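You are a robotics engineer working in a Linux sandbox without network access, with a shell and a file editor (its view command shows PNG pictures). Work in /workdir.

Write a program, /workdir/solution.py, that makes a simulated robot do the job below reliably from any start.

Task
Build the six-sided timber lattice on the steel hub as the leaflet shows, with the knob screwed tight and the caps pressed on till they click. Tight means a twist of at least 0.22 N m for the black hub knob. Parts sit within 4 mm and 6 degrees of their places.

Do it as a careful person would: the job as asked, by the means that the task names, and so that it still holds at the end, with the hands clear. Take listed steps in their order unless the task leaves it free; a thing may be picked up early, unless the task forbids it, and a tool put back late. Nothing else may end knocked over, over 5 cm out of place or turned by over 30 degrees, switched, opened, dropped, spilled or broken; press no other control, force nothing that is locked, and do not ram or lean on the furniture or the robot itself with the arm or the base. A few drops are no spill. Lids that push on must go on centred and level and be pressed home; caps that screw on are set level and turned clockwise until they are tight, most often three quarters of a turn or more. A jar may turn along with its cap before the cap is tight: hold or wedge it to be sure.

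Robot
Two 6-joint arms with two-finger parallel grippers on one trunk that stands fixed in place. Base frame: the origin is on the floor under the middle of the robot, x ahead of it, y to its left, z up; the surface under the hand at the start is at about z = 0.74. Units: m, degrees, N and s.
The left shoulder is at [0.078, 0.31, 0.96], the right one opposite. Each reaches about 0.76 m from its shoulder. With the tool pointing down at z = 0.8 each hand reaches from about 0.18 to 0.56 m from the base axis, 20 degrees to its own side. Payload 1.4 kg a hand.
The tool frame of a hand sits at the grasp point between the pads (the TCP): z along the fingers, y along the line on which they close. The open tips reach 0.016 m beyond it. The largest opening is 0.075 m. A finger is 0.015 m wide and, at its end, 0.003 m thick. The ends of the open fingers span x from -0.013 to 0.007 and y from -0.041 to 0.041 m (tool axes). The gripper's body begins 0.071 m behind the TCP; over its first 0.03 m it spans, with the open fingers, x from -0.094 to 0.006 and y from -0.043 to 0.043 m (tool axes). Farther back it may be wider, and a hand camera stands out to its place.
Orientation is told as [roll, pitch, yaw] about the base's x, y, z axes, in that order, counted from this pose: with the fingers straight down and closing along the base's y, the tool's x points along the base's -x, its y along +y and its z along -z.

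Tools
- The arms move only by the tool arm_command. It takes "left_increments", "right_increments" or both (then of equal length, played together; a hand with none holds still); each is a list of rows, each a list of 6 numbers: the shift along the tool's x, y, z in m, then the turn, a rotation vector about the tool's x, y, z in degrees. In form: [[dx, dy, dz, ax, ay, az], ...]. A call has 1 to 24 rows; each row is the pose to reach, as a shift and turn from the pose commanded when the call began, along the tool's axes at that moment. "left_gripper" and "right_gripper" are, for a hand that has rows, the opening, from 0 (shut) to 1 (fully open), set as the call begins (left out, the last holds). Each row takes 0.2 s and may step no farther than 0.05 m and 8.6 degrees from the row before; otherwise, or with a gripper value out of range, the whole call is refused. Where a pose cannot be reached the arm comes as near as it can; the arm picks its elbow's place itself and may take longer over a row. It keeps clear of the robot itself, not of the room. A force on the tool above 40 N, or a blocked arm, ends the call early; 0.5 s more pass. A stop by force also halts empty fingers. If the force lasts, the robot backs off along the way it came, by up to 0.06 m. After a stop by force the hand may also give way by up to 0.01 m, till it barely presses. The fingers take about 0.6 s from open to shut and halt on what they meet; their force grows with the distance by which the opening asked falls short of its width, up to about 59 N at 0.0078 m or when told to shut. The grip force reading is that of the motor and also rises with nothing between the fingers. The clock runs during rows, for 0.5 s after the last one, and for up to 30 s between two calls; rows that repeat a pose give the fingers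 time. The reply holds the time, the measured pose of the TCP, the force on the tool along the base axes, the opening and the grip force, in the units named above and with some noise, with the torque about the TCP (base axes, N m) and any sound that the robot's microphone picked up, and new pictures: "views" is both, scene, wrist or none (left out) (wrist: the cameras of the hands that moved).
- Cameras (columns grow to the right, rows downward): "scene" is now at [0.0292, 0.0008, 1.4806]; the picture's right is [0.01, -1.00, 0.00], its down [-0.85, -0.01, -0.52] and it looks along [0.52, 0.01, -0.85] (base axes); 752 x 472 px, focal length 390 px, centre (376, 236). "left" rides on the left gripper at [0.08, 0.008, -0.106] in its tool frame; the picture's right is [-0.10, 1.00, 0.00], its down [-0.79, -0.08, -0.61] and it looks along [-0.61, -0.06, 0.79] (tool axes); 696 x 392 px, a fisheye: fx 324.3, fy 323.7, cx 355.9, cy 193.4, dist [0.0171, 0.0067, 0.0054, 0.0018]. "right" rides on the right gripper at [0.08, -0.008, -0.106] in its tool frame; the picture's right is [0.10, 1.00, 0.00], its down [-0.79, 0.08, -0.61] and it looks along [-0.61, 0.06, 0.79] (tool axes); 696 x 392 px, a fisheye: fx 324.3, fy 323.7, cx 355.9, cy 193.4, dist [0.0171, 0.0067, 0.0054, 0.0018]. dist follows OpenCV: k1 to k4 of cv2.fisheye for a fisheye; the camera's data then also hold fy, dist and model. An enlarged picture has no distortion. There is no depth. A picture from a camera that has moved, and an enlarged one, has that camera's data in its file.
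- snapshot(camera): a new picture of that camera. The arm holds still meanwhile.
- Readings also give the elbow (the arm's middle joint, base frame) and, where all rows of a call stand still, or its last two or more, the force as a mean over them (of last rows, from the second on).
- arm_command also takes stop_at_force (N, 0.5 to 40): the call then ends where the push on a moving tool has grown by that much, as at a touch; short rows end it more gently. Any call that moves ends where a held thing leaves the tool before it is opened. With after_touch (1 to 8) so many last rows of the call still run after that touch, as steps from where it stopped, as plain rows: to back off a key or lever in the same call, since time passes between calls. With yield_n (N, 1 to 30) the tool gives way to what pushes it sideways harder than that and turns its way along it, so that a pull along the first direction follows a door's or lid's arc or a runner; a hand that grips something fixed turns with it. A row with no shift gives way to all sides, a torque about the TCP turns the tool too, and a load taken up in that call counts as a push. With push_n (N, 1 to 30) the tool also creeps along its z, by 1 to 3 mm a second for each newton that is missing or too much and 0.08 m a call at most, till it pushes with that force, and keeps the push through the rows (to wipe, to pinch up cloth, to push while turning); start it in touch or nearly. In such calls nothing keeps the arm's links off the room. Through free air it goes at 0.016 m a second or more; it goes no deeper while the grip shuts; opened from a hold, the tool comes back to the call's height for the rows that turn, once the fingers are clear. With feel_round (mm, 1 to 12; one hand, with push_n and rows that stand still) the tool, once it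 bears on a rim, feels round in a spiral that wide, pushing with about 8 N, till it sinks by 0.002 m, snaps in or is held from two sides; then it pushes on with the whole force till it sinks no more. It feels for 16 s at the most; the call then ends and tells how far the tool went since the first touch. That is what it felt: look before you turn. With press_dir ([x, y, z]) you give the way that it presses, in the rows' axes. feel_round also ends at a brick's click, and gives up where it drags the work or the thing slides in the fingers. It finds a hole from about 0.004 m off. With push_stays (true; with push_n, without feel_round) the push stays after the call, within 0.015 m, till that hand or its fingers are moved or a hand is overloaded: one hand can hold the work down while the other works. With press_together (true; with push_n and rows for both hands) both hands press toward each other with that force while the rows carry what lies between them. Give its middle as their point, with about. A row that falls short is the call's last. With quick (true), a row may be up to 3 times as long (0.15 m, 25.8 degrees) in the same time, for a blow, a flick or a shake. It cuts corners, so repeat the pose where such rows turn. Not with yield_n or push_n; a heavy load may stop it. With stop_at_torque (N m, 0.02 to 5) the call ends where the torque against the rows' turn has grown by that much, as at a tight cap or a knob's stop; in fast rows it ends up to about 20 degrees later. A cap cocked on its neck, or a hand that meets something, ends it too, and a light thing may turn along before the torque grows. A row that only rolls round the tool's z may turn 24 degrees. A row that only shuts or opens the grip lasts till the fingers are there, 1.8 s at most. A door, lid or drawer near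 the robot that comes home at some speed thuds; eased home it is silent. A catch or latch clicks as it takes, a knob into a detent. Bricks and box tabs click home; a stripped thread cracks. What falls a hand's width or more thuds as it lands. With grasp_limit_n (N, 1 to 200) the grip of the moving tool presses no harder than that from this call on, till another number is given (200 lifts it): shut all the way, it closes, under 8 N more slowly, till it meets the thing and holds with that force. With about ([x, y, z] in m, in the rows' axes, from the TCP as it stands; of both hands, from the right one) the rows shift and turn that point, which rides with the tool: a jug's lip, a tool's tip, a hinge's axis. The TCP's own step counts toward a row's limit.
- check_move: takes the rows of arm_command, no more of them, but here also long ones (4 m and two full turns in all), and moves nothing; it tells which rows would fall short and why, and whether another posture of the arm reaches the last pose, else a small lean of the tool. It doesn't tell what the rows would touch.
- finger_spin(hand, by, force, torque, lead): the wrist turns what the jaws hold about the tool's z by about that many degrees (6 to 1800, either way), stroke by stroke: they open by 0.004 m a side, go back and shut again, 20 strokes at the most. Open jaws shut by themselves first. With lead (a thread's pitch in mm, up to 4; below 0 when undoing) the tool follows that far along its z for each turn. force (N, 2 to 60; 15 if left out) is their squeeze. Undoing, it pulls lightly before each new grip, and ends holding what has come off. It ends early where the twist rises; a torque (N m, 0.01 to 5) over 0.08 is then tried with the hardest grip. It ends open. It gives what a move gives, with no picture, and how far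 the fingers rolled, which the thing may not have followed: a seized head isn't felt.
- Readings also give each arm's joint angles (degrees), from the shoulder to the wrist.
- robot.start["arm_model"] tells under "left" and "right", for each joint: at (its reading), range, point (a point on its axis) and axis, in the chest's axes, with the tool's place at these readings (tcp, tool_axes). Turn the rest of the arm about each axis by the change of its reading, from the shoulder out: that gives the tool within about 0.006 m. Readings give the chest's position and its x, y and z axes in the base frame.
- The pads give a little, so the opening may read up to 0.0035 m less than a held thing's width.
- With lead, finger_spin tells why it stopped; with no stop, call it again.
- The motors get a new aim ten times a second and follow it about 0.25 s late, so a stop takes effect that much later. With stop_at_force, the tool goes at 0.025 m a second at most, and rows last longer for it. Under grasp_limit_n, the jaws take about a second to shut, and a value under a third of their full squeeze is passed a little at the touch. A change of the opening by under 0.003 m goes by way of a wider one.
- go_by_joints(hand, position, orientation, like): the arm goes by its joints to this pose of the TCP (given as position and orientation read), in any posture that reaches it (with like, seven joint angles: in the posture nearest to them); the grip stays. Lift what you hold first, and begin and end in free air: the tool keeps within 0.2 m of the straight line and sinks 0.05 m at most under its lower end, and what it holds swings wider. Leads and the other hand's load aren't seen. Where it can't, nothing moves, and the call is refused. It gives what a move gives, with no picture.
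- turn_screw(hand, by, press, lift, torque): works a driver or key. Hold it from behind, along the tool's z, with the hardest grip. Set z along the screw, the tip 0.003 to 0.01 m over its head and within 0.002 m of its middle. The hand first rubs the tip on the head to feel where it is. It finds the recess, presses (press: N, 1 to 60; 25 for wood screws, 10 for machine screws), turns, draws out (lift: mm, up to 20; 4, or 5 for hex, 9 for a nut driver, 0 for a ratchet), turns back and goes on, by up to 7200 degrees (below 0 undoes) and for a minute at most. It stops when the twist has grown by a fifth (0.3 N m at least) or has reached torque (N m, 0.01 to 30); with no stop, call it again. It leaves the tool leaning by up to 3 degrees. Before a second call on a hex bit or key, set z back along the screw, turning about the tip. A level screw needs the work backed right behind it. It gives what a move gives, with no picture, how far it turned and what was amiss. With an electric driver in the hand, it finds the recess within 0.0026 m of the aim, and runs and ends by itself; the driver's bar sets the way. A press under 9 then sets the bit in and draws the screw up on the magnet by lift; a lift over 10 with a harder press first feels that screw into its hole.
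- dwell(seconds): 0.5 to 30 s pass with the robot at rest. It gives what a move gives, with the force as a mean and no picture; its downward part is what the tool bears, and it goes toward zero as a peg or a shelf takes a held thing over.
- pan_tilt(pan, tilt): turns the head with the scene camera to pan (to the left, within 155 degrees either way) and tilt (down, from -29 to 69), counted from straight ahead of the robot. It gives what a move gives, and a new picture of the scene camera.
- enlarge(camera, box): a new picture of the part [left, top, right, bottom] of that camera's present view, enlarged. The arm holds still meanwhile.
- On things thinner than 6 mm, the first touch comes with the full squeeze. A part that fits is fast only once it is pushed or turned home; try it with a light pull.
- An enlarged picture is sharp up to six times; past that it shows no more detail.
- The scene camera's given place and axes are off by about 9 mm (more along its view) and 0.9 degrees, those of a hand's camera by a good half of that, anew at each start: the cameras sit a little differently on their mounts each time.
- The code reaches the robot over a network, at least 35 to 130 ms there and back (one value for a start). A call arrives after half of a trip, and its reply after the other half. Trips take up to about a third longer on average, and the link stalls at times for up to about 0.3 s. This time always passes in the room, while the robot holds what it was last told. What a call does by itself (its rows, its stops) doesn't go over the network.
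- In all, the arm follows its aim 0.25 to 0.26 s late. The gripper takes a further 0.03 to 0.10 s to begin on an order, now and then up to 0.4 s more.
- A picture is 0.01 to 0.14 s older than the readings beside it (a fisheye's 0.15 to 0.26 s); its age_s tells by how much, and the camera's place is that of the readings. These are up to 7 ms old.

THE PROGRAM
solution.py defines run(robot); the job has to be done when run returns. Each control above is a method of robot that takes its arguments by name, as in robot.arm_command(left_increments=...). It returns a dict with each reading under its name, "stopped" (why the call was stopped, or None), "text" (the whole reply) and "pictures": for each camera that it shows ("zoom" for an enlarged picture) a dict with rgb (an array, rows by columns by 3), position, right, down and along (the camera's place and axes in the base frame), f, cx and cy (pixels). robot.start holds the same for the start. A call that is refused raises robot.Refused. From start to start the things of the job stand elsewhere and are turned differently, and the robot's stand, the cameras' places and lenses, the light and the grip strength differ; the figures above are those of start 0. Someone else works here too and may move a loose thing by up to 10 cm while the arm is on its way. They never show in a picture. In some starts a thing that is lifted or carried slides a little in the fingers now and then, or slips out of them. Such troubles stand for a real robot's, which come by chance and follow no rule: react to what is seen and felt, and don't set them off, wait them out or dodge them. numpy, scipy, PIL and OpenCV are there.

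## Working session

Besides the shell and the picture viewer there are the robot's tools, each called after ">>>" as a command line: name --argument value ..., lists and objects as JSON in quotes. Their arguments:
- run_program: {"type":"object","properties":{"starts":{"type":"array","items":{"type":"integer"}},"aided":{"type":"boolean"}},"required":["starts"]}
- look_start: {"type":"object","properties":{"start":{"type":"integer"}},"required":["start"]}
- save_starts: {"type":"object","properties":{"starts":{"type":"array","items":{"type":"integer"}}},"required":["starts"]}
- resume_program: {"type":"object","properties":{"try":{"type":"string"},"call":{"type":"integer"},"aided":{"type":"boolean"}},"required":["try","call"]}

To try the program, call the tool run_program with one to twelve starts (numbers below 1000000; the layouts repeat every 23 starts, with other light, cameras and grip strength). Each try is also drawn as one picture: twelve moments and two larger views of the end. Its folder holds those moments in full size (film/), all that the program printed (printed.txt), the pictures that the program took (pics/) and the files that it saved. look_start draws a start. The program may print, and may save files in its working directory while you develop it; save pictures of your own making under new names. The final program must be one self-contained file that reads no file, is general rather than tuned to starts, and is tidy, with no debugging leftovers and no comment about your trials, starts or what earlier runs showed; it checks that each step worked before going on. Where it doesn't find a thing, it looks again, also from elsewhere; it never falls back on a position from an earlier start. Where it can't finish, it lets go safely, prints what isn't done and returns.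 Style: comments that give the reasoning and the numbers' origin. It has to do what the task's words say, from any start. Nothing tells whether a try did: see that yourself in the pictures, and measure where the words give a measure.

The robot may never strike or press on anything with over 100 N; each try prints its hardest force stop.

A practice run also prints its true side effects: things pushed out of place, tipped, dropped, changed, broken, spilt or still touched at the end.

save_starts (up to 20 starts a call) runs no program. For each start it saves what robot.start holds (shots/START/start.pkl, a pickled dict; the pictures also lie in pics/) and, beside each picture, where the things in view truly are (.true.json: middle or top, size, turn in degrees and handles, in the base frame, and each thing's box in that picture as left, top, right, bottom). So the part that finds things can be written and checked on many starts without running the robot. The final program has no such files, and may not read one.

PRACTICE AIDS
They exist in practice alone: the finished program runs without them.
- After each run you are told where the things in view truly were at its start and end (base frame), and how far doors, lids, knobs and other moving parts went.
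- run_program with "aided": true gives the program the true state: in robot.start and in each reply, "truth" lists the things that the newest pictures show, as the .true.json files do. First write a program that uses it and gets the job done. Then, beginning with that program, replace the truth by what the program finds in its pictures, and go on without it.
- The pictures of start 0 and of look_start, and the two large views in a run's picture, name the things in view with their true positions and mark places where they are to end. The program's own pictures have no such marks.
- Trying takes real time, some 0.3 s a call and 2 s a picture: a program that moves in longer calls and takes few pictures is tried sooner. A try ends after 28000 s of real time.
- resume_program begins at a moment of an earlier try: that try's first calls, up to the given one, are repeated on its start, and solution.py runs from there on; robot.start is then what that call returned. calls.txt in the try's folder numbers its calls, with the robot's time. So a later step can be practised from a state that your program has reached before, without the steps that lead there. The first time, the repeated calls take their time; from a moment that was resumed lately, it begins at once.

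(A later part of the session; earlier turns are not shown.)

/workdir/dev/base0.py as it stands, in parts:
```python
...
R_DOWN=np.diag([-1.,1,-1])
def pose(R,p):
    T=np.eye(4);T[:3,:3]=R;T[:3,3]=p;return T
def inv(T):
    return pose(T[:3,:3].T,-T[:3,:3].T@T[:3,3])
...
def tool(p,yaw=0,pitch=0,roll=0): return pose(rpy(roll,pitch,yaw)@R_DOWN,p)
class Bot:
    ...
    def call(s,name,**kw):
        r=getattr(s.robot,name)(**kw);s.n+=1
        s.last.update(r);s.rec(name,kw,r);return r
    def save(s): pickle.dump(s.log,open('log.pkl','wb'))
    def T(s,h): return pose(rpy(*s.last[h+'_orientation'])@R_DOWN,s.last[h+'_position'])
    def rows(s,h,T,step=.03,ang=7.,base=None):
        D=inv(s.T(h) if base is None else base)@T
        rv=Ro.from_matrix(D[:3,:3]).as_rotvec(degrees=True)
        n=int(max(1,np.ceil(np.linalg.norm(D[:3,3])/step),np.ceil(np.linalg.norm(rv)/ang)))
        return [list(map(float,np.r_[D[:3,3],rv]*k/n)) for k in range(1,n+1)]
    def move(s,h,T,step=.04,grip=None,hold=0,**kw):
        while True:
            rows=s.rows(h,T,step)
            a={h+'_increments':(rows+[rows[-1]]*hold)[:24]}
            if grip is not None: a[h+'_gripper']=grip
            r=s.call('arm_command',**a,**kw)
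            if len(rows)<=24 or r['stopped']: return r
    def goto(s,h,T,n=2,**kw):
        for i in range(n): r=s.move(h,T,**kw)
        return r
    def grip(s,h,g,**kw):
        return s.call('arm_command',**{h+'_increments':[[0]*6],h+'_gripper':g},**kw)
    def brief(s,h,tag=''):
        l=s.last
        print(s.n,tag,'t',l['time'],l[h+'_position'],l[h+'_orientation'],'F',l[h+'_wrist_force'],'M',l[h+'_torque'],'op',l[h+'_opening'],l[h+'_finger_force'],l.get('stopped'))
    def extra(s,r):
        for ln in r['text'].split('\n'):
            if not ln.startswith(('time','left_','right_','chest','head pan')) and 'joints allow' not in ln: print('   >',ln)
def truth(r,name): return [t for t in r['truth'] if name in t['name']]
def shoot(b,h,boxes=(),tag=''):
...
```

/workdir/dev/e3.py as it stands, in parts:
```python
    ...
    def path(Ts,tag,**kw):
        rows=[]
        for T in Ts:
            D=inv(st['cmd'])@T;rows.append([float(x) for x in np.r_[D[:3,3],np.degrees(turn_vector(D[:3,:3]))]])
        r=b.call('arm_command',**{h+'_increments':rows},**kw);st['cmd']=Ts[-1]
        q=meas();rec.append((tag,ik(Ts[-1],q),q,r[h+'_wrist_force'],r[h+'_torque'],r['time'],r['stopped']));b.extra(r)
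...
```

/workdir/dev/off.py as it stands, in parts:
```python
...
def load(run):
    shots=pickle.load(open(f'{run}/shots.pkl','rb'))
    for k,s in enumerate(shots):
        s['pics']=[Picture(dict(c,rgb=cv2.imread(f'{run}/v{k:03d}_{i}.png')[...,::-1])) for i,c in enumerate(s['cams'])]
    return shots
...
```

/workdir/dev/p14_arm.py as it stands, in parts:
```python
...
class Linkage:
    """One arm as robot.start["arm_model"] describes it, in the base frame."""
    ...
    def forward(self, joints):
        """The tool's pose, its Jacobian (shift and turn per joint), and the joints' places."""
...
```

```bash
cd /workdir; python3 -c "
import pickle,json
st=pickle.load(open('shots/0/start.pkl','rb'))
print(st.keys()); print(st['text']); print(st['arm_model'])
print(json.dumps(json.load(open('shots/0/pics/000_scene.true.json')))[:1500])
"
```

```text
dict_keys(['stopped', 'text', 'time', 'left_position', 'left_orientation', 'left_wrist_force', 'left_torque', 'left_opening', 'left_finger_force', 'left_joint angles', 'left_elbow', 'right_position', 'right_orientation', 'right_wrist_force', 'right_torque', 'right_opening', 'right_finger_force', 'right_joint angles', 'right_elbow', 'chest position', 'chest axes', 'head pan, tilt', 'pictures', 'arm_model'])
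time: 0.0
left_position: [0.2759, 0.4425, 1.0114]
left_orientation: [0.5, -0.3, 0.2]
left_wrist_force: [0.5, -0.5, 0.5]
left_torque: [-0.04, 0.0, 0.03]
left_opening: 0.0752
left_finger_force: 0.0
left_joint angles: [-28.6, 5.1, 0.0, 92.0, 82.3, 90.3, -28.5]
left_elbow: [0.0976, 0.3202, 1.2219]
right_position: [0.3052, -0.1332, 0.9581]
right_orientation: [0.3, 0.0, 0.2]
right_wrist_force: [-0.4, 0.2, 0.2]
right_torque: [0.02, 0.0, -0.01]
right_opening: 0.0751
right_finger_force: 0.1
right_joint angles: [29.9, 13.6, 0.0, 94.3, 72.0, 89.7, 29.7]
right_elbow: [0.1309, -0.2576, 1.2174]
chest position: [0.0, -0.0001, 0.9599]
chest axes: [[1.0, -0.0004, 0.0], [0.0004, 1.0, 0.0], [0.0, 0.0, 1.0]]
head pan, tilt: [0.6, 58.4]
{'left': {'at': [-28.63, 5.13, 0.0, 92.03, 82.33, 90.3, -28.45], 'range': [[-148.0, 173.0], [-88.0, 118.0], [0.0, 0.0], [2.0, 175.0], [-88.0, 88.0], [2.0, 178.0], [-118.0, 118.0]], 'point': [[0.06, 0.3, -0.0409], [0.0776, 0.3096, 0.0], [0.0776, 0.3096, 0.0], [0.0983, 0.3209, 0.2629], [0.3182, 0.4409, 0.2919], [0.3535, 0.4602, 0.2183], [0.319, 0.4416, 0.1826]], 'axis': [[0.0, 0.0, -1.0], [-0.4792, 0.8777, 0.0], [0.0, 0.0, 0.0], [-0.4792, 0.8777, 0.0], [-0.4792, 0.8777, 0.0], [0.8777, 0.4792, 0.0089], [-0.0053, -0.0089, 0.9999]], 'slides': [False, False, False, False, False, False, False], 'tcp': [0.2757, 0.4426, 0.0514], 'tool_axes': [[-1.0, -0.0031, -0.0053], [-0.0032, 1.0, 0.0089], [0.0053, 0.0089, -0.9999]]}, 'right': {'at': [29.92, 13.58, 0.0, 94.33, 71.96, 89.74, 29.69], 'range': [[-148.0, 173.0], [-88.0, 118.0], [0.0, 0.0], [2.0, 175.0], [-88.0, 88.0], [2.0, 178.0], [-118.0, 118.0]], 'point': [[0.06, -0.3, -0.0409], [0.0773, -0.29, 0.0], [0.0773, -0.29, 0.0], [0.131, -0.2591, 0.2566], [0.3491, -0.1336, 0.2384], [0.3835, -0.1138, 0.1645], [0.3492, -0.1333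, 0.1291]], 'axis': [[0.0, 0.0, 1.0], [-0.4988, 0.8667, 0.0], [0.0, 0.0, 0.0], [-0.4988, 0.8667, 0.0], [-0.4988, 0.8667, 0.0], [-0.8667, -0.4988, -0.0024], [-0.0002, 0.0052, -1.0]], 'slides': [False, False, False, False, False, False, False], 'tcp': [0.3052, -0.1328, -0.0019], 'tool_axes': [[-1.0, -0.004, 0.0001], [-0.004, 1.0, 0.0052], [-0.0002, 0.0052, -1.0]]}}
{"time_s": 0.0, "things": [{"name": "steel hub", "centre": [0.461, -0.095, 0.76], "size": [0.1, 0.1, 0.041], "yaw": -84.0, "tilt": 0, "foot_top_z": [0.74, 0.781], "box": [406, 222, 446, 265]}, {"name": "dark spoke", "centre": [0.339, 0.239, 0.77], "size": [0.142, 0.022, 0.06], "yaw": -99.0, "tilt": 0, "foot_top_z": [0.74, 0.799], "box": [228, 278, 302, 305]}, {"name": "dark spoke", "centre": [0.431, 0.28, 0.77], "size": [0.142, 0.022, 0.06], "yaw": -78.0, "tilt": 0, "foot_top_z": [0.74, 0.799], "box": [217, 234, 289, 262]}, {"name": "dark spoke", "centre": [0.593, 0.428, 0.77], "size": [0.142, 0.022, 0.06], "yaw": 87.0, "tilt": 0, "foot_top_z": [0.74, 0.799], "box": [171, 175, 235, 198]}, {"name": "dark spoke", "centre": [0.518, 0.06, 0.77], "size": [0.142, 0.022, 0.06], "yaw": 179.0, "tilt": 0, "foot_top_z": [0.74, 0.799], "box": [351, 189, 366, 249]}, {"name": "dark spoke", "centre": [0.819, 0.215, 0.77], "size": [0.142, 0.022, 0.06], "yaw": -145.0, "tilt": 0, "foot_top_z": [0.74, 0.799], "box": [289, 102, 323, 145]}, {"name": "dark spoke", "centre": [0.457, 0.43, 0.77], "size": [0.142, 0.022, 0.06], "yaw": -129.0, "tilt": 0, "foot_top_z": [0.74, 0.799], "box": [162, 216, 214, 264]}, {"name": "pale lath", "centre": [0.427, -0.362, 0.745], "size": [0.173, 0.024, 0.011], "yaw": -74.0, "tilt": 0, "foot_top_z": [0.74, 0.751], "box": [521, 244, 597, 272]}, {"name": "pale lath", "centre": [0.672, -0.326, 0.745], "size":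 [0.173, 0.024, 0.011], "yaw": -44.0, "tilt": 0, "foot_top_z"
```

```bash
cd /workdir; cat runs/003_start0/calls.txt | head -30; ls runs/003_start0/pics; cat runs/006_start1/printed.txt | tail -40
python3 - <<'E'
import pickle,numpy as np
np.set_printoptions(precision=2,suppress=True,linewidth=170)
rec=pickle.load(open('runs/006_start1/rec.pkl','rb'))
q0=None
for i,(tag,qc,qm,F,M,t,s) in enumerate(rec):
    if i in(0,41): q0=qc-np.radians([.15,.15,-.15,.2,.2,.3]);print('q0',np.degrees(q0))
    print(i,tag,np.degrees(qc-q0),np.degrees(qm-q0),np.degrees(qm-qc),F,t)
E
```

```text
1 2.7 s arm_command
2 4.0 s pan_tilt
3 4.2 s enlarge
4 4.5 s enlarge
5 4.7 s enlarge
6 4.9 s enlarge
7 5.0 s enlarge
8 6.5 s pan_tilt
9 6.6 s enlarge
10 6.8 s enlarge
11 6.9 s enlarge
12 7.1 s enlarge
13 7.2 s enlarge
000_left.json
000_left.png
000_right.json
000_right.png
000_scene.json
000_scene.png
001_right.json
001_right.png
001_scene.json
001_scene.png
002_scene.json
002_scene.png
003_zoom.json
003_zoom.png
004_zoom.json
004_zoom.png
005_zoom.json
005_zoom.png
006_zoom.json
006_zoom.png
007_zoom.json
007_zoom.png
008_scene.json
008_scene.png
009_zoom.json
009_zoom.png
010_zoom.json
010_zoom.png
011_zoom.json
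011_zoom.png
012_zoom.json
012_zoom.png
013_zoom.json
013_zoom.png
/workdir/runs/006_start1 True 2
cpu 0.164836043
2 gbj t 4.1 [0.4713, 0.156, 0.8611] [-0.2, -1.1, -20.5] F [-5.6, 1.2, -1.0] M [-0.03, -0.02, -0.05] op 0.0752 0.2 None
45 gbj t 58.9 [0.2505, 0.1496, 0.8402] [-0.3, 0.4, -19.6] F [1.5, -0.8, 0.2] M [-0.01, 0.05, -0.05] op 0.0752 0.1 None
89 z0.780 t 114.3 [0.5015, 0.1699, 0.7828] [0.1, -0.5, -20.1] F [1.0, -1.0, -0.3] M [0.06, 0.0, -0.01] op 0.0 39.1 None
90 z0.770 t 115.6 [0.5003, 0.17, 0.7714] [0.1, -0.3, -20.2] F [4.7, -1.5, -0.1] M [0.06, 0.03, -0.01] op 0.0 39.0 None
91 z0.765 t 116.8 [0.5008, 0.1706, 0.7668] [0.1, -0.3, -20.2] F [0.1, 0.0, 0.0] M [0.02, 0.0, 0.01] op 0.0 38.9 None
92 z0.760 t 118.1 [0.5004, 0.1705, 0.7623] [0.1, -0.2, -20.2] F [-0.7, -0.8, -0.7] M [0.04, 0.02, -0.02] op 0.0 39.7 None
93 z0.755 t 119.3 [0.5011, 0.1703, 0.7592] [0.1, -0.4, -20.2] F [-0.2, 0.8, 0.8] M [0.0, 0.0, 0.0] op 0.0 39.8 None
94 z0.750 t 120.6 [0.5012, 0.1699, 0.7552] [0.1, -0.5, -20.2] F [-0.4, -0.3, 1.8] M [-0.04, -0.03, 0.0] op 0.0 40.1 None
95 z0.745 t 121.8 [0.5015, 0.1699, 0.7547] [0.1, -0.6, -20.2] F [0.3, 0.2, 3.1] M [0.04, -0.06, 0.01] op 0.0 39.6 None
96 z0.740 t 123.2 [0.5018, 0.1698, 0.7543] [0.1, -0.6, -20.2] F [-1.6, 0.1, 5.2] M [0.01, -0.03, -0.02] op 0.0 39.5 None
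97 z0.730 t 124.4 [0.5019, 0.1699, 0.7534] [0.1, -0.6, -20.2] F [-1.5, 1.0, 8.0] M [0.0, -0.06, -0.04] op 0.0 39.2 None
98 z0.720 t 125.7 [0.5017, 0.1698, 0.7524] [0.1, -0.4, -20.2] F [-3.6, 0.7, 10.5] M [0.01, 0.01, -0.01] op 0.0 39.8 None
99 z0.710 t 126.9 [0.5019, 0.1697, 0.7516] [0.1, -0.4, -20.2] F [-4.3, 1.0, 13.4] M [-0.01, 0.01, 0.01] op 0.0 39.7 None
100 z0.720 t 128.1 [0.5022, 0.1698, 0.7526] [0.1, -0.4, -20.2] F [-1.4, 0.8, 10.1] M [0.01, 0.05, -0.01] op 0.0 39.4 None
101 z0.730 t 129.4 [0.502, 0.1695, 0.7534] [0.1, -0.5, -20.2] F [4.1, -0.7, 7.8] M [0.06, 0.04, -0.02] op 0.0 39.1 None
102 z0.740 t 130.6 [0.5023, 0.1699, 0.7545] [0.1, -0.6, -20.2] F [3.3, -1.6, 4.3] M [0.04, 0.09, -0.05] op 0.0 39.1 None
103 z0.750 t 131.9 [0.5007, 0.17, 0.7553] [0.1, -0.4, -20.2] F [-3.2, 1.5, 0.7] M [-0.02, -0.02, 0.0] op 0.0 39.6 None
104 z0.760 t 133.1 [0.499, 0.1705, 0.7564] [0.1, 0.1, -20.2] F [1.5, 0.2, -0.8] M [-0.01, -0.04, -0.02] op 0.0 38.8 None
105 z0.770 t 134.4 [0.4983, 0.1709, 0.7658] [0.1, 0.2, -20.2] F [0.1, -0.3, -0.8] M [-0.02, -0.03, -0.02] op 0.0 39.0 None
106 z0.800 t 135.6 [0.498, 0.1717, 0.7958] [0.1, 0.3, -20.2] F [-2.0, 0.1, -0.7] M [0.0, -0.02, 0.02] op 0.0 39.3 None
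q0 [18.94 51.39 57.92 70.69 90.   -1.04]
0 tri [ 0.15  0.15 -0.15  0.2   0.2   0.3 ] [ 0.25 -0.28  0.35 -0.2  -0.    0.14] [ 0.1  -0.43  0.5  -0.4  -0.2  -0.16] [-8.0, 3.3, -1.0] 5.0
1 tri [ 0.3  0.3 -0.3  0.4  0.4  0.6] [ 0.31 -0.14  0.06 -0.04  0.01  0.22] [ 0.01 -0.44  0.36 -0.44 -0.39 -0.38] [-2.2, 0.1, -0.6] 5.8
2 tri [ 0.45  0.45 -0.45  0.6   0.6   0.9 ] [ 0.43  0.42 -0.7   0.74  0.41  0.63] [-0.02 -0.03 -0.25  0.14 -0.19 -0.27] [-4.1, 2.0, -0.7] 6.7
3 tri [ 0.6  0.6 -0.6  0.8  0.8  1.2] [ 0.41  0.42 -0.72  0.7   0.3   0.67] [-0.19 -0.18 -0.12 -0.1  -0.5  -0.53] [1.0, -0.1, -0.1] 7.5
4 tri [ 0.75  0.75 -0.75  1.    1.    1.5 ] [ 0.63  0.51 -0.03  0.71  0.7   1.23] [-0.12 -0.24  0.72 -0.29 -0.3  -0.27] [-8.7, 3.5, -1.9] 8.3
5 tri [ 0.9  0.9 -0.9  1.2  1.2  1.8] [ 0.76  0.54 -0.52  1.02  0.79  1.75] [-0.14 -0.36  0.38 -0.18 -0.41 -0.05] [-5.5, 2.5, -0.5] 9.4
6 tri [ 0.75  0.75 -0.75  1.    1.    1.5 ] [ 0.73  0.53 -0.53  1.    0.8   1.83] [-0.02 -0.22  0.22 -0.   -0.2   0.33] [-1.6, -0.6, -0.3] 10.2
7 tri [ 0.6  0.6 -0.6  0.8  0.8  1.2] [ 0.6   0.5  -0.54  1.02  0.7   1.37] [ 0.   -0.1   0.06  0.22 -0.1   0.17] [-2.4, 1.2, -0.1] 11.1
8 tri [ 0.45  0.45 -0.45  0.6   0.6   0.9 ] [ 0.46  0.57 -0.44  0.43  0.7   1.05] [ 0.01  0.12  0.01 -0.17  0.1   0.15] [-3.9, 1.4, -0.2] 12.0
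9 tri [ 0.3  0.3 -0.3  0.4  0.4  0.6] [ 0.39  0.5  -0.65  0.6   0.49  0.67] [ 0.09  0.2  -0.35  0.2   0.09  0.07] [1.4, -1.3, -0.3] 12.8
10 tri [ 0.15  0.15 -0.15  0.2   0.2   0.3 ] [ 0.32  0.47 -0.65  0.53  0.31  0.53] [ 0.17  0.32 -0.5   0.33  0.11  0.23] [6.6, -3.2, 1.3] 13.7
11 tri [ 0.  0. -0.  0.  0.  0.] [ 0.16  0.51 -0.65  0.6   0.4   0.45] [ 0.16  0.51 -0.65  0.6   0.4   0.45] [-1.5, 0.8, -0.4] 14.5
12 tri [-0.15 -0.15  0.15 -0.2  -0.2  -0.3 ] [ 0.02  0.19  0.04 -0.12  0.1  -0.12] [ 0.17  0.34 -0.11  0.08  0.3   0.18] [-6.4, 1.8, -0.9] 15.6
13 tri [-0.3 -0.3  0.3 -0.4 -0.4 -0.6] [ 0.02  0.12  0.08 -0.19  0.11 -0.18] [ 0.32  0.42 -0.22  0.21  0.51  0.42] [0.7, -0.1, 0.1] 16.4
14 tri [-0.45 -0.45  0.45 -0.6  -0.6  -0.9 ] [-0.36  0.11  0.06 -0.29 -0.4  -0.46] [ 0.09  0.56 -0.39  0.31  0.2   0.44] [2.6, -0.5, -0.5] 17.3
15 tri [-0.6 -0.6  0.6 -0.8 -0.8 -1.2] [-0.44 -0.2   0.58 -0.67 -0.41 -0.95] [ 0.16  0.4  -0.02  0.13  0.39  0.25] [5.1, -2.1, -0.5] 18.1
16 tri [-0.75 -0.75  0.75 -1.   -1.   -1.5 ] [-0.55 -0.71  1.15 -1.21 -0.76 -1.11] [ 0.2   0.04  0.4  -0.21  0.24  0.39] [8.0, -2.5, 1.0] 18.9
17 tri [-0.9 -0.9  0.9 -1.2 -1.2 -1.8] [-0.64 -0.66  1.26 -1.21 -0.71 -1.15] [ 0.26  0.24  0.36 -0.01  0.49  0.65] [-0.9, -1.4, -0.4] 19.8
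18 tri [-0.75 -0.75  0.75 -1.   -1.   -1.5 ] [-0.67 -0.67  1.16 -1.24 -0.91 -1.27] [ 0.08  0.08  0.41 -0.24  0.09  0.23] [-8.8, 2.1, -1.3] 20.8
19 tri [-0.6 -0.6  0.6 -0.8 -0.8 -1.2] [-0.56 -0.71  0.98 -1.26 -0.87 -1.17] [ 0.04 -0.11  0.38 -0.46 -0.07  0.03] [1.3, -1.5, 0.8] 21.7
20 tri [-0.45 -0.45  0.45 -0.6  -0.6  -0.9 ] [-0.4  -0.69  0.97 -0.99 -0.6  -1.09] [ 0.05 -0.24  0.52 -0.39  0.   -0.19] [-3.1, 1.4, -1.0] 22.5
21 tri [-0.3 -0.3  0.3 -0.4 -0.4 -0.6] [-0.46 -0.59  0.46 -0.69 -0.47 -0.61] [-0.16 -0.29  0.16 -0.29 -0.07 -0.01] [5.1, -1.1, 0.6] 23.4
22 tri [-0.15 -0.15  0.15 -0.2  -0.2  -0.3 ] [-0.27 -0.49  0.76 -0.79 -0.5  -0.47] [-0.12 -0.34  0.61 -0.59 -0.3  -0.17] [3.0, -0.9, 0.7] 24.2
23 tri [ 0.  0. -0.  0.  0.  0.] [-0.11 -0.45  0.67 -0.48 -0.31 -0.38] [-0.11 -0.45  0.67 -0.48 -0.31 -0.38] [-1.4, -0.1, -0.3] 25.1
24 step [ 1.2  1.2 -1.2  1.6  1.6  2.4] [ 1.15  0.78 -0.85  1.1   1.29  2.34] [-0.05 -0.42  0.35 -0.5  -0.31 -0.06] [2.4, -0.8, 0.6] 25.9
25 hold [ 1.2  1.2 -1.2  1.6  1.6  2.4] [ 1.13  0.8  -0.87  1.17  1.23  2.28] [-0.07 -0.4   0.33 -0.43 -0.37 -0.12] [-1.4, 0.9, 0.9] 26.7
26 hold [ 1.2  1.2 -1.2  1.6  1.6  2.4] [ 1.15  0.8  -0.87  1.17  1.24  2.24] [-0.05 -0.4   0.33 -0.43 -0.36 -0.16] [-1.9, 2.0, 0.1] 29.4
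27 step [ 0.  0. -0.  0.  0.  0.] [ 0.34  0.43 -0.01  0.1   0.21  0.34] [ 0.34  0.43 -0.01  0.1   0.21  0.34] [8.5, -3.1, 1.0] 30.3
28 hold [ 0.  0. -0.  0.  0.  0.] [0.31 0.38 0.07 0.03 0.21 0.37] [0.31 0.38 0.07 0.03 0.21 0.37] [3.7, -0.7, 0.9] 31.2
29 hold [ 0.  0. -0.  0.  0.  0.] [0.28 0.38 0.07 0.03 0.19 0.36] [0.28 0.38 0.07 0.03 0.19 0.36] [2.3, -1.6, 0.0] 33.8
30 step [-1.2 -1.2  1.2 -1.6 -1.6 -2.4] [-0.99 -0.68  1.14 -1.52 -1.37 -2.38] [ 0.21  0.52 -0.06  0.08  0.23  0.02] [6.0, -2.1, 0.2] 34.7
31 hold [-1.2 -1.2  1.2 -1.6 -1.6 -2.4] [-1.05 -0.67  1.2  -1.47 -1.28 -2.46] [ 0.15  0.53 -0.    0.13  0.32 -0.06] [1.4, 0.1, -0.6] 35.5
32 hold [-1.2 -1.2  1.2 -1.6 -1.6 -2.4] [-1.06 -0.68  1.2  -1.46 -1.28 -2.46] [ 0.14  0.52 -0.    0.14  0.32 -0.06] [1.2, -0.4, 0.2] 38.2
33 step [ 0.  0. -0.  0.  0.  0.] [-0.19 -0.37  0.1  -0.16 -0.09 -0.08] [-0.19 -0.37  0.1  -0.16 -0.09 -0.08] [-3.7, 0.9, -1.3] 39.0
34 hold [ 0.  0. -0.  0.  0.  0.] [-0.18 -0.37  0.09 -0.2  -0.1  -0.07] [-0.18 -0.37  0.09 -0.2  -0.1  -0.07] [-2.4, 1.0, -1.1] 39.9
35 hold [ 0.  0. -0.  0.  0.  0.] [-0.17 -0.37  0.08 -0.2  -0.1  -0.07] [-0.17 -0.37  0.08 -0.2  -0.1  -0.07] [-3.4, 1.2, -0.6] 42.5
36 dither [ 1.2  1.2 -1.2  1.6  1.6  2.4] [ 1.17  1.38 -1.25  1.5   1.47  2.45] [-0.03  0.18 -0.05 -0.1  -0.13  0.05] [0.0, -0.8, -0.3] 45.0
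37 dither [-1.2 -1.2  1.2 -1.6 -1.6 -2.4] [-1.17 -1.08  1.46 -1.91 -1.59 -2.27] [ 0.03  0.12  0.26 -0.31  0.01  0.13] [0.7, -0.3, 0.8] 47.4
38 dither [ 0.45  0.45 -0.45  0.6   0.6   0.9 ] [ 0.54  0.51 -0.15  0.67  0.6   0.94] [0.09 0.06 0.3  0.07 0.   0.04] [-0.3, 0.7, -1.5] 49.9
39 dither [-0.45 -0.45  0.45 -0.6  -0.6  -0.9 ] [-0.38 -0.78  0.96 -0.9  -0.51 -0.82] [ 0.07 -0.33  0.51 -0.3   0.09  0.08] [-1.7, 0.8, 0.3] 52.3
40 dither [ 0.15  0.15 -0.15  0.2   0.2   0.3 ] [0.18 0.2  0.26 0.01 0.3  0.41] [ 0.03  0.05  0.41 -0.19  0.1   0.11] [2.2, -1.5, 1.0] 54.8
q0 [18.64 51.09 58.22 70.29 89.6  -1.64]
41 dither [ 0.15  0.15 -0.15  0.2   0.2   0.3 ] [ 0.11 -0.05  0.44 -0.09  0.21  0.22] [-0.04 -0.2   0.59 -0.29  0.01 -0.08] [-1.8, 1.3, -1.4] 57.2
42 tri [ 16.99 -39.3   66.99 -27.09   0.6   17.44] [ 16.58 -39.    66.68 -26.77   0.03  17.21] [-0.41  0.31 -0.31  0.32 -0.57 -0.23] [2.0, -0.9, -0.5] 59.7
43 tri [ 17.14 -39.15  66.84 -26.89   0.8   17.74] [ 17.03 -38.97  66.65 -26.69   0.42  17.63] [-0.11  0.18 -0.19  0.2  -0.38 -0.11] [1.1, 0.5, -0.5] 60.5
44 tri [ 17.29 -39.    66.69 -26.69   1.    18.04] [ 17.34 -38.91  66.64 -26.69   0.82  17.93] [ 0.05  0.09 -0.05 -0.   -0.18 -0.11] [-0.8, 0.2, -0.5] 61.4
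45 tri [ 17.44 -38.85  66.54 -26.49   1.2   18.34] [ 17.33 -38.96  66.65 -26.69   0.81  17.88] [-0.12 -0.11  0.11 -0.2  -0.39 -0.46] [0.3, -0.6, 0.2] 62.2
46 tri [ 17.59 -38.7   66.39 -26.29   1.4   18.64] [ 17.59 -38.91  66.57 -26.48   1.22  18.56] [ 0.   -0.21  0.18 -0.19 -0.18 -0.08] [1.5, -0.2, 0.4] 63.0
47 tri [ 17.74 -38.55  66.24 -26.09   1.6   18.94] [ 17.56 -38.89  66.56 -26.45   1.18  18.55] [-0.18 -0.34  0.32 -0.37 -0.42 -0.39] [-0.2, 1.1, -0.3] 63.9
48 tri [ 17.59 -38.7   66.39 -26.29   1.4   18.64] [ 17.56 -38.89  66.56 -26.45   1.18  18.55] [-0.03 -0.19  0.17 -0.17 -0.22 -0.09] [0.0, 0.2, -1.0] 64.7
49 tri [ 17.44 -38.85  66.54 -26.49   1.2   18.34] [ 17.54 -38.9   66.58 -26.46   1.1   18.34] [ 0.1  -0.05  0.04  0.03 -0.1  -0.  ] [-2.9, 2.2, -1.2] 65.6
50 tri [ 17.29 -39.    66.69 -26.69   1.    18.04] [ 17.42 -38.88  66.56 -26.48   1.11  18.32] [ 0.13  0.12 -0.13  0.21  0.11  0.28] [-0.6, 0.7, 0.0] 66.4
51 tri [ 17.14 -39.15  66.84 -26.89   0.8   17.74] [ 17.29 -38.92  66.56 -26.67   0.98  17.71] [ 0.15  0.23 -0.28  0.22  0.18 -0.03] [0.8, -0.9, 0.1] 67.2
52 tri [ 16.99 -39.3   66.99 -27.09   0.6   17.44] [ 17.26 -39.    66.75 -26.85   0.83  17.65] [ 0.27  0.3  -0.24  0.24  0.23  0.21] [0.7, -2.0, -0.4] 68.1
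53 tri [ 16.84 -39.45  67.14 -27.29   0.4   17.14] [ 17.03 -38.98  66.79 -27.1    0.77  17.43] [ 0.19  0.47 -0.35  0.19  0.37  0.29] [0.3, -1.1, 0.0] 69.1
54 tri [ 16.69 -39.6   67.29 -27.49   0.2   16.84] [ 16.78 -39.46  67.34 -27.51   0.4   17.21] [ 0.09  0.14  0.05 -0.03  0.2   0.37] [0.0, -1.1, -0.9] 69.9
55 tri [ 16.54 -39.75  67.44 -27.69  -0.    16.54] [ 16.7  -39.43  67.31 -27.49   0.41  16.67] [ 0.16  0.32 -0.13  0.19  0.41  0.13] [-0.5, 0.3, -0.2] 70.7
56 tri [ 16.39 -39.9   67.59 -27.89  -0.2   16.24] [ 16.73 -39.51  67.35 -27.57   0.42  16.73] [ 0.34  0.4  -0.24  0.32  0.62  0.49] [0.8, -0.2, 0.4] 71.6
57 tri [ 16.24 -40.05  67.74 -28.09  -0.4   15.94] [ 16.55 -39.81  67.57 -27.96   0.12  16.55] [ 0.31  0.24 -0.17  0.13  0.52  0.6 ] [-1.1, -1.0, 0.0] 72.4
58 tri [ 16.09 -40.2   67.89 -28.29  -0.6   15.64] [ 16.62 -39.87  67.7  -28.05   0.13  16.12] [ 0.53  0.33 -0.19  0.24  0.73  0.48] [0.2, -1.0, 0.1] 73.3
59 tri [ 15.94 -40.35  68.04 -28.49  -0.8   15.34] [ 16.3  -40.28  68.18 -28.5   -0.28  15.87] [ 0.36  0.08  0.14 -0.01  0.52  0.52] [-0.1, -1.6, -0.3] 74.1
60 tri [ 16.09 -40.2   67.89 -28.29  -0.6   15.64] [ 16.32 -40.27  68.19 -28.51  -0.24  15.87] [ 0.22 -0.06  0.3  -0.22  0.36  0.23] [1.0, -0.8, -0.1] 75.0
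61 tri [ 16.24 -40.05  67.74 -28.09  -0.4   15.94] [ 16.45 -40.21  68.14 -28.35  -0.22  15.94] [ 0.21 -0.16  0.4  -0.27  0.18  0.  ] [-0.7, 0.1, -0.1] 75.8
62 tri [ 16.39 -39.9   67.59 -27.89  -0.2   16.24] [ 16.4  -40.21  68.01 -28.2   -0.2   16.17] [ 0.01 -0.31  0.42 -0.32 -0.   -0.07] [-0.4, 1.0, -0.8] 76.6
63 tri [ 16.54 -39.75  67.44 -27.69  -0.    16.54] [ 16.35 -39.99  67.78 -28.01  -0.08  16.24] [-0.19 -0.24  0.34 -0.32 -0.08 -0.3 ] [-0.9, 0.1, -1.0] 77.5
64 tri [ 16.69 -39.6   67.29 -27.49   0.2   16.84] [ 16.56 -39.91  67.68 -27.87   0.01  16.75] [-0.13 -0.31  0.39 -0.39 -0.19 -0.09] [-0.6, 1.5, 0.5] 78.3
65 tri [ 16.84 -39.45  67.14 -27.29   0.4   17.14] [ 16.56 -39.91  67.68 -27.87   0.01  16.75] [-0.28 -0.46  0.54 -0.59 -0.39 -0.39] [-1.7, 1.0, 1.2] 79.2
66 step [ 18.04 -38.25  65.94 -25.69   2.    19.54] [ 17.96 -38.31  65.97 -25.73   1.69  19.35] [-0.08 -0.06  0.03 -0.05 -0.31 -0.19] [-0.5, 2.4, 0.0] 80.0
67 hold [ 18.04 -38.25  65.94 -25.69   2.    19.54] [ 17.95 -38.39  66.   -25.78   1.61  19.24] [-0.09 -0.13  0.06 -0.09 -0.39 -0.3 ] [-1.2, 1.2, 0.2] 80.8
68 hold [ 18.04 -38.25  65.94 -25.69   2.    19.54] [ 17.95 -38.33  65.97 -25.78   1.61  19.25] [-0.09 -0.08  0.03 -0.09 -0.39 -0.29] [-0.8, 1.4, -0.2] 83.5
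69 step [ 16.84 -39.45  67.14 -27.29   0.4   17.14] [ 16.87 -38.98  66.78 -27.06   0.61  17.1 ] [ 0.03  0.47 -0.36  0.23  0.21 -0.04] [1.5, -3.5, -0.4] 84.3
70 hold [ 16.84 -39.45  67.14 -27.29   0.4   17.14] [ 16.9  -38.99  66.78 -26.99   0.69  17.12] [ 0.06  0.46 -0.36  0.3   0.29 -0.02] [1.2, -1.8, 1.0] 85.2
71 hold [ 16.84 -39.45  67.14 -27.29   0.4   17.14] [ 16.87 -39.01  66.83 -27.02   0.69  17.16] [ 0.03  0.44 -0.31  0.27  0.29  0.02] [1.2, -1.5, -0.6] 87.8
72 step [ 15.64 -40.65  68.34 -28.89  -1.2   14.74] [ 15.62 -40.41  68.08 -28.59  -0.95  14.92] [-0.02  0.24 -0.26  0.3   0.25  0.18] [1.3, -2.2, -0.1] 88.7
73 hold [ 15.64 -40.65  68.34 -28.89  -1.2   14.74] [ 15.62 -40.4   68.1  -28.55  -0.91  14.93] [-0.02  0.25 -0.24  0.34  0.29  0.19] [1.0, -1.0, 0.3] 89.6
74 hold [ 15.64 -40.65  68.34 -28.89  -1.2   14.74] [ 15.62 -40.42  68.13 -28.58  -0.91  14.93] [-0.02  0.23 -0.21  0.31  0.29  0.19] [1.2, -0.9, -0.1] 92.2
75 step [ 16.84 -39.45  67.14 -27.29   0.4   17.14] [ 16.51 -39.49  67.28 -27.47   0.11  16.87] [-0.33 -0.04  0.14 -0.19 -0.29 -0.27] [-3.5, 4.3, 0.5] 93.2
76 hold [ 16.84 -39.45  67.14 -27.29   0.4   17.14] [ 16.45 -39.48  67.31 -27.55   0.01  16.84] [-0.39 -0.03  0.17 -0.27 -0.39 -0.3 ] [-0.5, 1.2, 0.6] 94.1
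77 hold [ 16.84 -39.45  67.14 -27.29   0.4   17.14] [ 16.52 -39.48  67.31 -27.56   0.02  16.82] [-0.32 -0.02  0.17 -0.27 -0.38 -0.32] [-0.9, 2.3, 0.4] 96.7
78 dither [ 18.04 -38.25  65.94 -25.69   2.    19.54] [ 18.03 -38.21  65.94 -25.72   2.11  19.43] [-0.01  0.04 -0.   -0.03  0.11 -0.11] [0.8, -0.9, 0.0] 99.2
79 dither [ 15.64 -40.65  68.34 -28.89  -1.2   14.74] [ 15.69 -40.78  68.48 -28.79  -1.2   14.61] [ 0.05 -0.13  0.14  0.09 -0.   -0.13] [-0.6, 0.2, -0.8] 101.6
80 dither [ 17.29 -39.    66.69 -26.69   1.    18.04] [ 17.34 -39.07  66.69 -26.57   0.97  18.03] [ 0.04 -0.07  0.    0.12 -0.03 -0.01] [-0.5, 0.0, -0.6] 104.0
81 dither [ 16.39 -39.9   67.59 -27.89  -0.2   16.24] [ 16.36 -39.92  67.7  -27.96  -0.28  16.39] [-0.03 -0.01  0.11 -0.07 -0.08  0.15] [-0.5, 0.6, -1.3] 106.5
82 dither [ 16.99 -39.3   66.99 -27.09   0.6   17.44] [ 17.03 -39.32  67.08 -27.27   0.65  17.43] [ 0.04 -0.02  0.09 -0.18  0.05 -0.01] [0.3, -0.7, 1.1] 109.0
83 dither [ 16.69 -39.6   67.29 -27.49   0.2   16.84] [ 16.63 -39.68  67.55 -27.72   0.24  16.63] [-0.06 -0.07  0.26 -0.24  0.04 -0.21] [0.2, 0.0, -0.4] 111.4
84 press [-1.89 12.73 -5.43 -6.91  0.4  -1.59] [-1.88 12.21 -5.14 -7.2   0.49 -1.67] [ 0.01 -0.53  0.29 -0.29  0.09 -0.09] [1.0, -1.0, -0.3] 114.3
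85 press [-1.89 13.54 -4.67 -8.46  0.4  -1.59] [-1.85 13.05 -4.1  -8.87  0.49 -1.76] [ 0.04 -0.49  0.58 -0.41  0.09 -0.17] [4.7, -1.5, -0.1] 115.6
86 press [-1.89 13.97 -4.35 -9.22  0.4  -1.59] [-1.94 13.58 -4.05 -9.41  0.49 -1.85] [-0.05 -0.39  0.3  -0.2   0.09 -0.26] [0.1, 0.0, 0.0] 116.8
87 press [-1.89 14.42 -4.07 -9.95  0.4  -1.59] [ -1.89  13.85  -3.53 -10.19   0.5   -1.78] [-0.01 -0.57  0.54 -0.24  0.1  -0.19] [-0.7, -0.8, -0.7] 118.1
88 press [ -1.89  14.89  -3.82 -10.67   0.4   -1.59] [ -1.9   14.18  -3.47 -10.72   0.49  -1.83] [-0.01 -0.71  0.35 -0.05  0.09 -0.25] [-0.2, 0.8, 0.8] 119.3
89 press [ -1.89  15.37  -3.6  -11.37   0.4   -1.59] [ -1.87  14.58  -3.34 -11.31   0.49  -1.77] [ 0.02 -0.79  0.26  0.06  0.09 -0.18] [-0.4, -0.3, 1.8] 120.6
90 press [ -1.89  15.87  -3.42 -12.06   0.4   -1.59] [ -1.88  14.61  -3.3  -11.48   0.48  -1.82] [ 0.01 -1.26  0.12  0.58  0.08 -0.23] [0.3, 0.2, 3.1] 121.8
91 press [ -1.89  16.39  -3.27 -12.73   0.4   -1.59] [ -1.88  14.68  -3.32 -11.56   0.48  -1.82] [ 0.01 -1.72 -0.05  1.16  0.08 -0.23] [-1.6, 0.1, 5.2] 123.2
92 press [ -1.89  17.48  -3.07 -14.01   0.4   -1.59] [ -1.89  14.78  -3.32 -11.67   0.49  -1.78] [ 0.   -2.7  -0.26  2.35  0.09 -0.19] [-1.5, 1.0, 8.0] 124.4
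93 press [ -1.89  18.63  -3.   -15.24   0.4   -1.59] [ -1.87  15.07  -3.63 -11.47   0.49  -1.77] [ 0.02 -3.56 -0.64  3.77  0.09 -0.18] [-3.6, 0.7, 10.5] 125.7
94 press [ -1.89  19.85  -3.06 -16.39   0.4   -1.59] [ -1.87  15.28  -3.85 -11.41   0.49  -1.77] [ 0.02 -4.57 -0.79  4.98  0.09 -0.18] [-4.3, 1.0, 13.4] 126.9
95 press [ -1.89  18.63  -3.   -15.24   0.4   -1.59] [ -1.88  15.2   -3.93 -11.28   0.5   -1.78] [ 0.01 -3.44 -0.94  3.95  0.1  -0.19] [-1.4, 0.8, 10.1] 128.1
96 press [ -1.89  17.48  -3.07 -14.01   0.4   -1.59] [ -1.85  14.96  -3.69 -11.38   0.49  -1.76] [ 0.04 -2.52 -0.63  2.63  0.09 -0.17] [4.1, -0.7, 7.8] 129.4
97 press [ -1.89  16.39  -3.27 -12.73   0.4   -1.59] [ -1.9   14.77  -3.56 -11.41   0.49  -1.78] [-0.01 -1.62 -0.3   1.31  0.09 -0.19] [3.3, -1.6, 4.3] 130.6
98 press [ -1.89  15.37  -3.6  -11.37   0.4   -1.59] [ -1.87  14.61  -3.39 -11.17   0.48  -1.81] [ 0.02 -0.76  0.21  0.2   0.08 -0.22] [-3.2, 1.5, 0.7] 131.9
99 press [-1.89 14.42 -4.07 -9.95  0.4  -1.59] [ -1.86  14.59  -3.54 -10.52   0.5   -1.76] [ 0.03  0.17  0.53 -0.57  0.1  -0.17] [1.5, 0.2, -0.8] 133.1
100 press [-1.89 13.54 -4.67 -8.46  0.4  -1.59] [-1.88 13.52 -3.63 -9.31  0.5  -1.82] [ 0.01 -0.01  1.04 -0.84  0.1  -0.23] [0.1, -0.3, -0.8] 134.4
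101 press [-1.89 11.37 -7.39 -3.57  0.4  -1.59] [-1.95 11.14 -5.94 -4.52  0.51 -1.86] [-0.06 -0.23  1.45 -0.95  0.11 -0.27] [-2.0, 0.1, -0.7] 135.6
```

```bash
cd /workdir; python3 - <<'E'
import pickle,numpy as np,json,sys
sys.path.insert(0,'dev')
from off import *
exec(open('dev/p14_arm.py').read())
rec=pickle.load(open('runs/006_start1/rec.pkl','rb'))
L=Linkage(pickle.load(open('shots/1/start.pkl','rb')),'left')
tau=np.array([L.forward(qm)[1].T@np.r_[F,M] for tag,qc,qm,F,M,t,s in rec]);e=np.array([qm-qc for tag,qc,qm,F,M,t,s in rec])
for i in range(84,102): print(tau[i].round(2),np.degrees(e[i]).round(2))
for j in range(6): print(j,np.polyfit(e[:,j],tau[:,j],1),np.corrcoef(e[:,j],tau[:,j])[0,1],tau[:84,j].std())
for s in (1,2):
  for t in json.load(open(f'shots/{s}/pics/000_scene.true.json'))['things']: print(s,t['name'],t['centre'],t['yaw'])
E
```

```text
[ 0.32 -0.07 -0.29 -0.3  -0.05  0.02] [ 0.01 -0.53  0.29 -0.29  0.09 -0.09]
[ 0.06 -0.84 -1.43 -1.15  0.04 -0.02] [ 0.04 -0.49  0.58 -0.41  0.09 -0.17]
[-0.02 -0.01 -0.02 -0.02  0.02  0.01] [-0.05 -0.39  0.3  -0.2   0.09 -0.26]
[ 0.46  0.42  0.31  0.11 -0.13  0.02] [-0.01 -0.57  0.54 -0.24  0.1  -0.19]
[-0.33 -0.27 -0.03  0.14  0.12 -0.03] [-0.01 -0.71  0.35 -0.05  0.09 -0.25]
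[ 0.18 -0.77 -0.31  0.11 -0.09  0.02] [ 0.02 -0.79  0.26  0.06  0.09 -0.18]
[-0.14 -1.46 -0.74  0.03  0.11 -0.  ] [ 0.01 -1.26  0.12  0.58  0.08 -0.23]
[ 0.18 -2.   -0.58  0.56 -0.03 -0.  ] [ 0.01 -1.72 -0.05  1.16  0.08 -0.23]
[-0.21 -3.23 -1.11  0.69  0.13 -0.06] [ 0.   -2.7  -0.26  2.35  0.09 -0.19]
[ 0.17 -3.86 -0.93  1.33 -0.02  0.01] [ 0.02 -3.56 -0.64  3.77  0.09 -0.18]
[ 0.11 -4.98 -1.27  1.63 -0.02  0.03] [ 0.02 -4.57 -0.79  4.98  0.09 -0.18]
[-0.16 -4.08 -1.47  0.85  0.08 -0.02] [ 0.01 -3.44 -0.94  3.95  0.1  -0.19]
[-0.21 -4.24 -2.8  -0.61  0.15 -0.05] [ 0.04 -2.52 -0.63  2.63  0.09 -0.17]
[ 0.33 -2.54 -1.9  -0.6  -0.07 -0.03] [-0.01 -1.62 -0.3   1.31  0.09 -0.19]
[-0.25  0.38  0.93  0.85  0.07 -0.01] [ 0.02 -0.76  0.21  0.2   0.08 -0.22]
[-0.26  0.03 -0.31 -0.41  0.1  -0.05] [ 0.03  0.17  0.53 -0.57  0.1  -0.17]
[ 0.14  0.28  0.07 -0.11 -0.06 -0.01] [ 0.01 -0.01  1.04 -0.84  0.1  -0.23]
[ 0.19  0.61  0.68  0.42 -0.08  0.05] [-0.06 -0.23  1.45 -0.95  0.11 -0.27]
0 [22.02    0.0108] 0.28607387380561083 0.2115067994696059
1 [57.1577  0.0195] 0.7752810848456184 0.5142907812907086
2 [62.6736 -0.1519] 0.3967180610439788 0.9929257731666755
3 [8.3822 0.0397] 0.16959854721926126 0.759618560262488
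4 [-6.916  -0.0009] -0.32010782477802185 0.10377527043684055
5 [5.5549 0.0015] 0.45531956018422826 0.05720810895224571
1 steel hub [0.37, 0.112, 0.76] 160.0
1 dark spoke [0.385, 0.256, 0.77] -11.0
1 dark spoke [0.325, 0.432, 0.77] 86.0
1 dark spoke [0.708, 0.408, 0.77] 179.0
1 dark spoke [0.405, 0.368, 0.77] -117.0
1 dark spoke [0.547, 0.32, 0.77] 17.0
1 dark spoke [0.595, 0.507, 0.77] 70.0
1 pale lath [0.552, 0.0, 0.745] 176.0
1 pale lath [0.275, -0.127, 0.745] -97.0
1 pale lath [0.359, -0.079, 0.745] -96.0
1 pale lath [0.421, -0.167, 0.745] -93.0
1 pale lath [0.562, -0.165, 0.745] -138.0
1 pale lath [0.58, -0.325, 0.745] 172.0
1 orange pin cap [0.277, 0.594, 0.748] -1.0
1 orange pin cap [0.23, 0.353, 0.748] 93.0
1 orange pin cap [0.33, 0.583, 0.748] 102.0
2 steel hub [0.511, 0.044, 0.76] -1.0
2 dark spoke [0.365, 0.483, 0.77] 39.0
2 dark spoke [0.255, 0.065, 0.77] 66.0
2 dark spoke [0.519, 0.47, 0.77] 56.0
2 dark spoke [0.753, 0.257, 0.77] 106.0
2 dark spoke [0.41, 0.289, 0.77] -47.0
2 dark spoke [0.288, 0.258, 0.77] 77.0
2 pale lath [0.269, -0.312, 0.745] -98.0
2 pale lath [0.363, -0.162, 0.745] 116.0
2 pale lath [0.509, -0.178, 0.745] -99.0
2 pale lath [0.236, -0.112, 0.745] -90.0
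2 pale lath [0.563, -0.395, 0.745] 30.0
2 pale lath [0.426, -0.358, 0.745] -103.0
2 orange pin cap [0.23, 0.225, 0.748] -50.0
2 orange pin cap [0.23, 0.164, 0.748] -88.0
2 orange pin cap [0.55, 0.264, 0.748] 103.0
```

```bash
cd /workdir; cat > dev/e4.py <<'E'
def run(robot):
    b=Bot(robot);t0=time.time();print('wall',t0)
    def gbj(h,T):
        o=Ro.from_matrix(T[:3,:3]@R_DOWN).as_euler('xyz',degrees=True)
        try: r=b.call('go_by_joints',hand=h,position=list(map(float,T[:3,3])),orientation=list(map(float,o)));b.extra(r);return True
        except robot.Refused as e: print('refused',e);return False
    try:
        # fingers at several openings
        for h,s in(('left',1),('right',-1)):
            gbj(h,tool([.36,s*.3,.95],0))
            for g in(1,.62,.3,0):
                b.call('arm_command',**{h+'_increments':[[0]*6]*4,h+'_gripper':g})
                shoot(b,h,[(206,110,506,380)],'f%.2f'%g)
            b.grip(h,.5);gbj(h,tool([.12,s*.58,1.0],s*60))
        b.call('pan_tilt',pan=0,tilt=58);shoot(b,'scene',[],'park')
        if robot.start['left_position'][0]>0 and len(robot.start.get('truth',[]))and abs(truth(robot.start,'hub')[0]['centre'][0]-.37)<.002:
            v=np.array([.53,0,-.848]);z=np.array([0,-1.,0])
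            for tag,x in(('side',np.cross(v,z)),('side2',-np.cross(v,z)),('front',-v)):
                if gbj('left',pose(np.c_[x,np.cross(z,x),z],[.33,-.08,1.0])): shoot(b,'scene',[(226,140,506,330)],tag)
            gbj('left',tool([.36,.3,.95],0))
            # where the robot's own body is in the way
            for y in(0.1,.3,.45):
              for yaw,pitch in((0,0),(-70,0),(0,-30)):
                base=tool([.36,.3,.95],0);rows=[]
                for x in np.arange(.36,.07,-.02):
                    D=inv(base)@tool([x,y,.77],yaw+np.degrees(np.arctan2(y-.3,.2))*.5,pitch);rows.append([float(a) for a in np.r_[D[:3,3],Ro.from_matrix(D[:3,:3]).as_rotvec(degrees=True)]])
                r=b.call('check_move',left_increments=rows);print(y,yaw,pitch,r['text'][:330])
            # push the hub 9 cm
            b.grip('left',0);gbj('left',tool([.44,.15,.86],-20));b.goto('left',tool([.44,.15,.755],-20),n=1)
            b.goto('left',tool([.34,.05,.757],-20),n=2,step=.01);b.brief('left');b.move('left',tool([.34,.1,.95],-20))
    finally: b.save();print('wall',time.time(),time.time()-t0)
E
cat dev/base0.py dev/e4.py > solution.py
```

```text
(no output)
```

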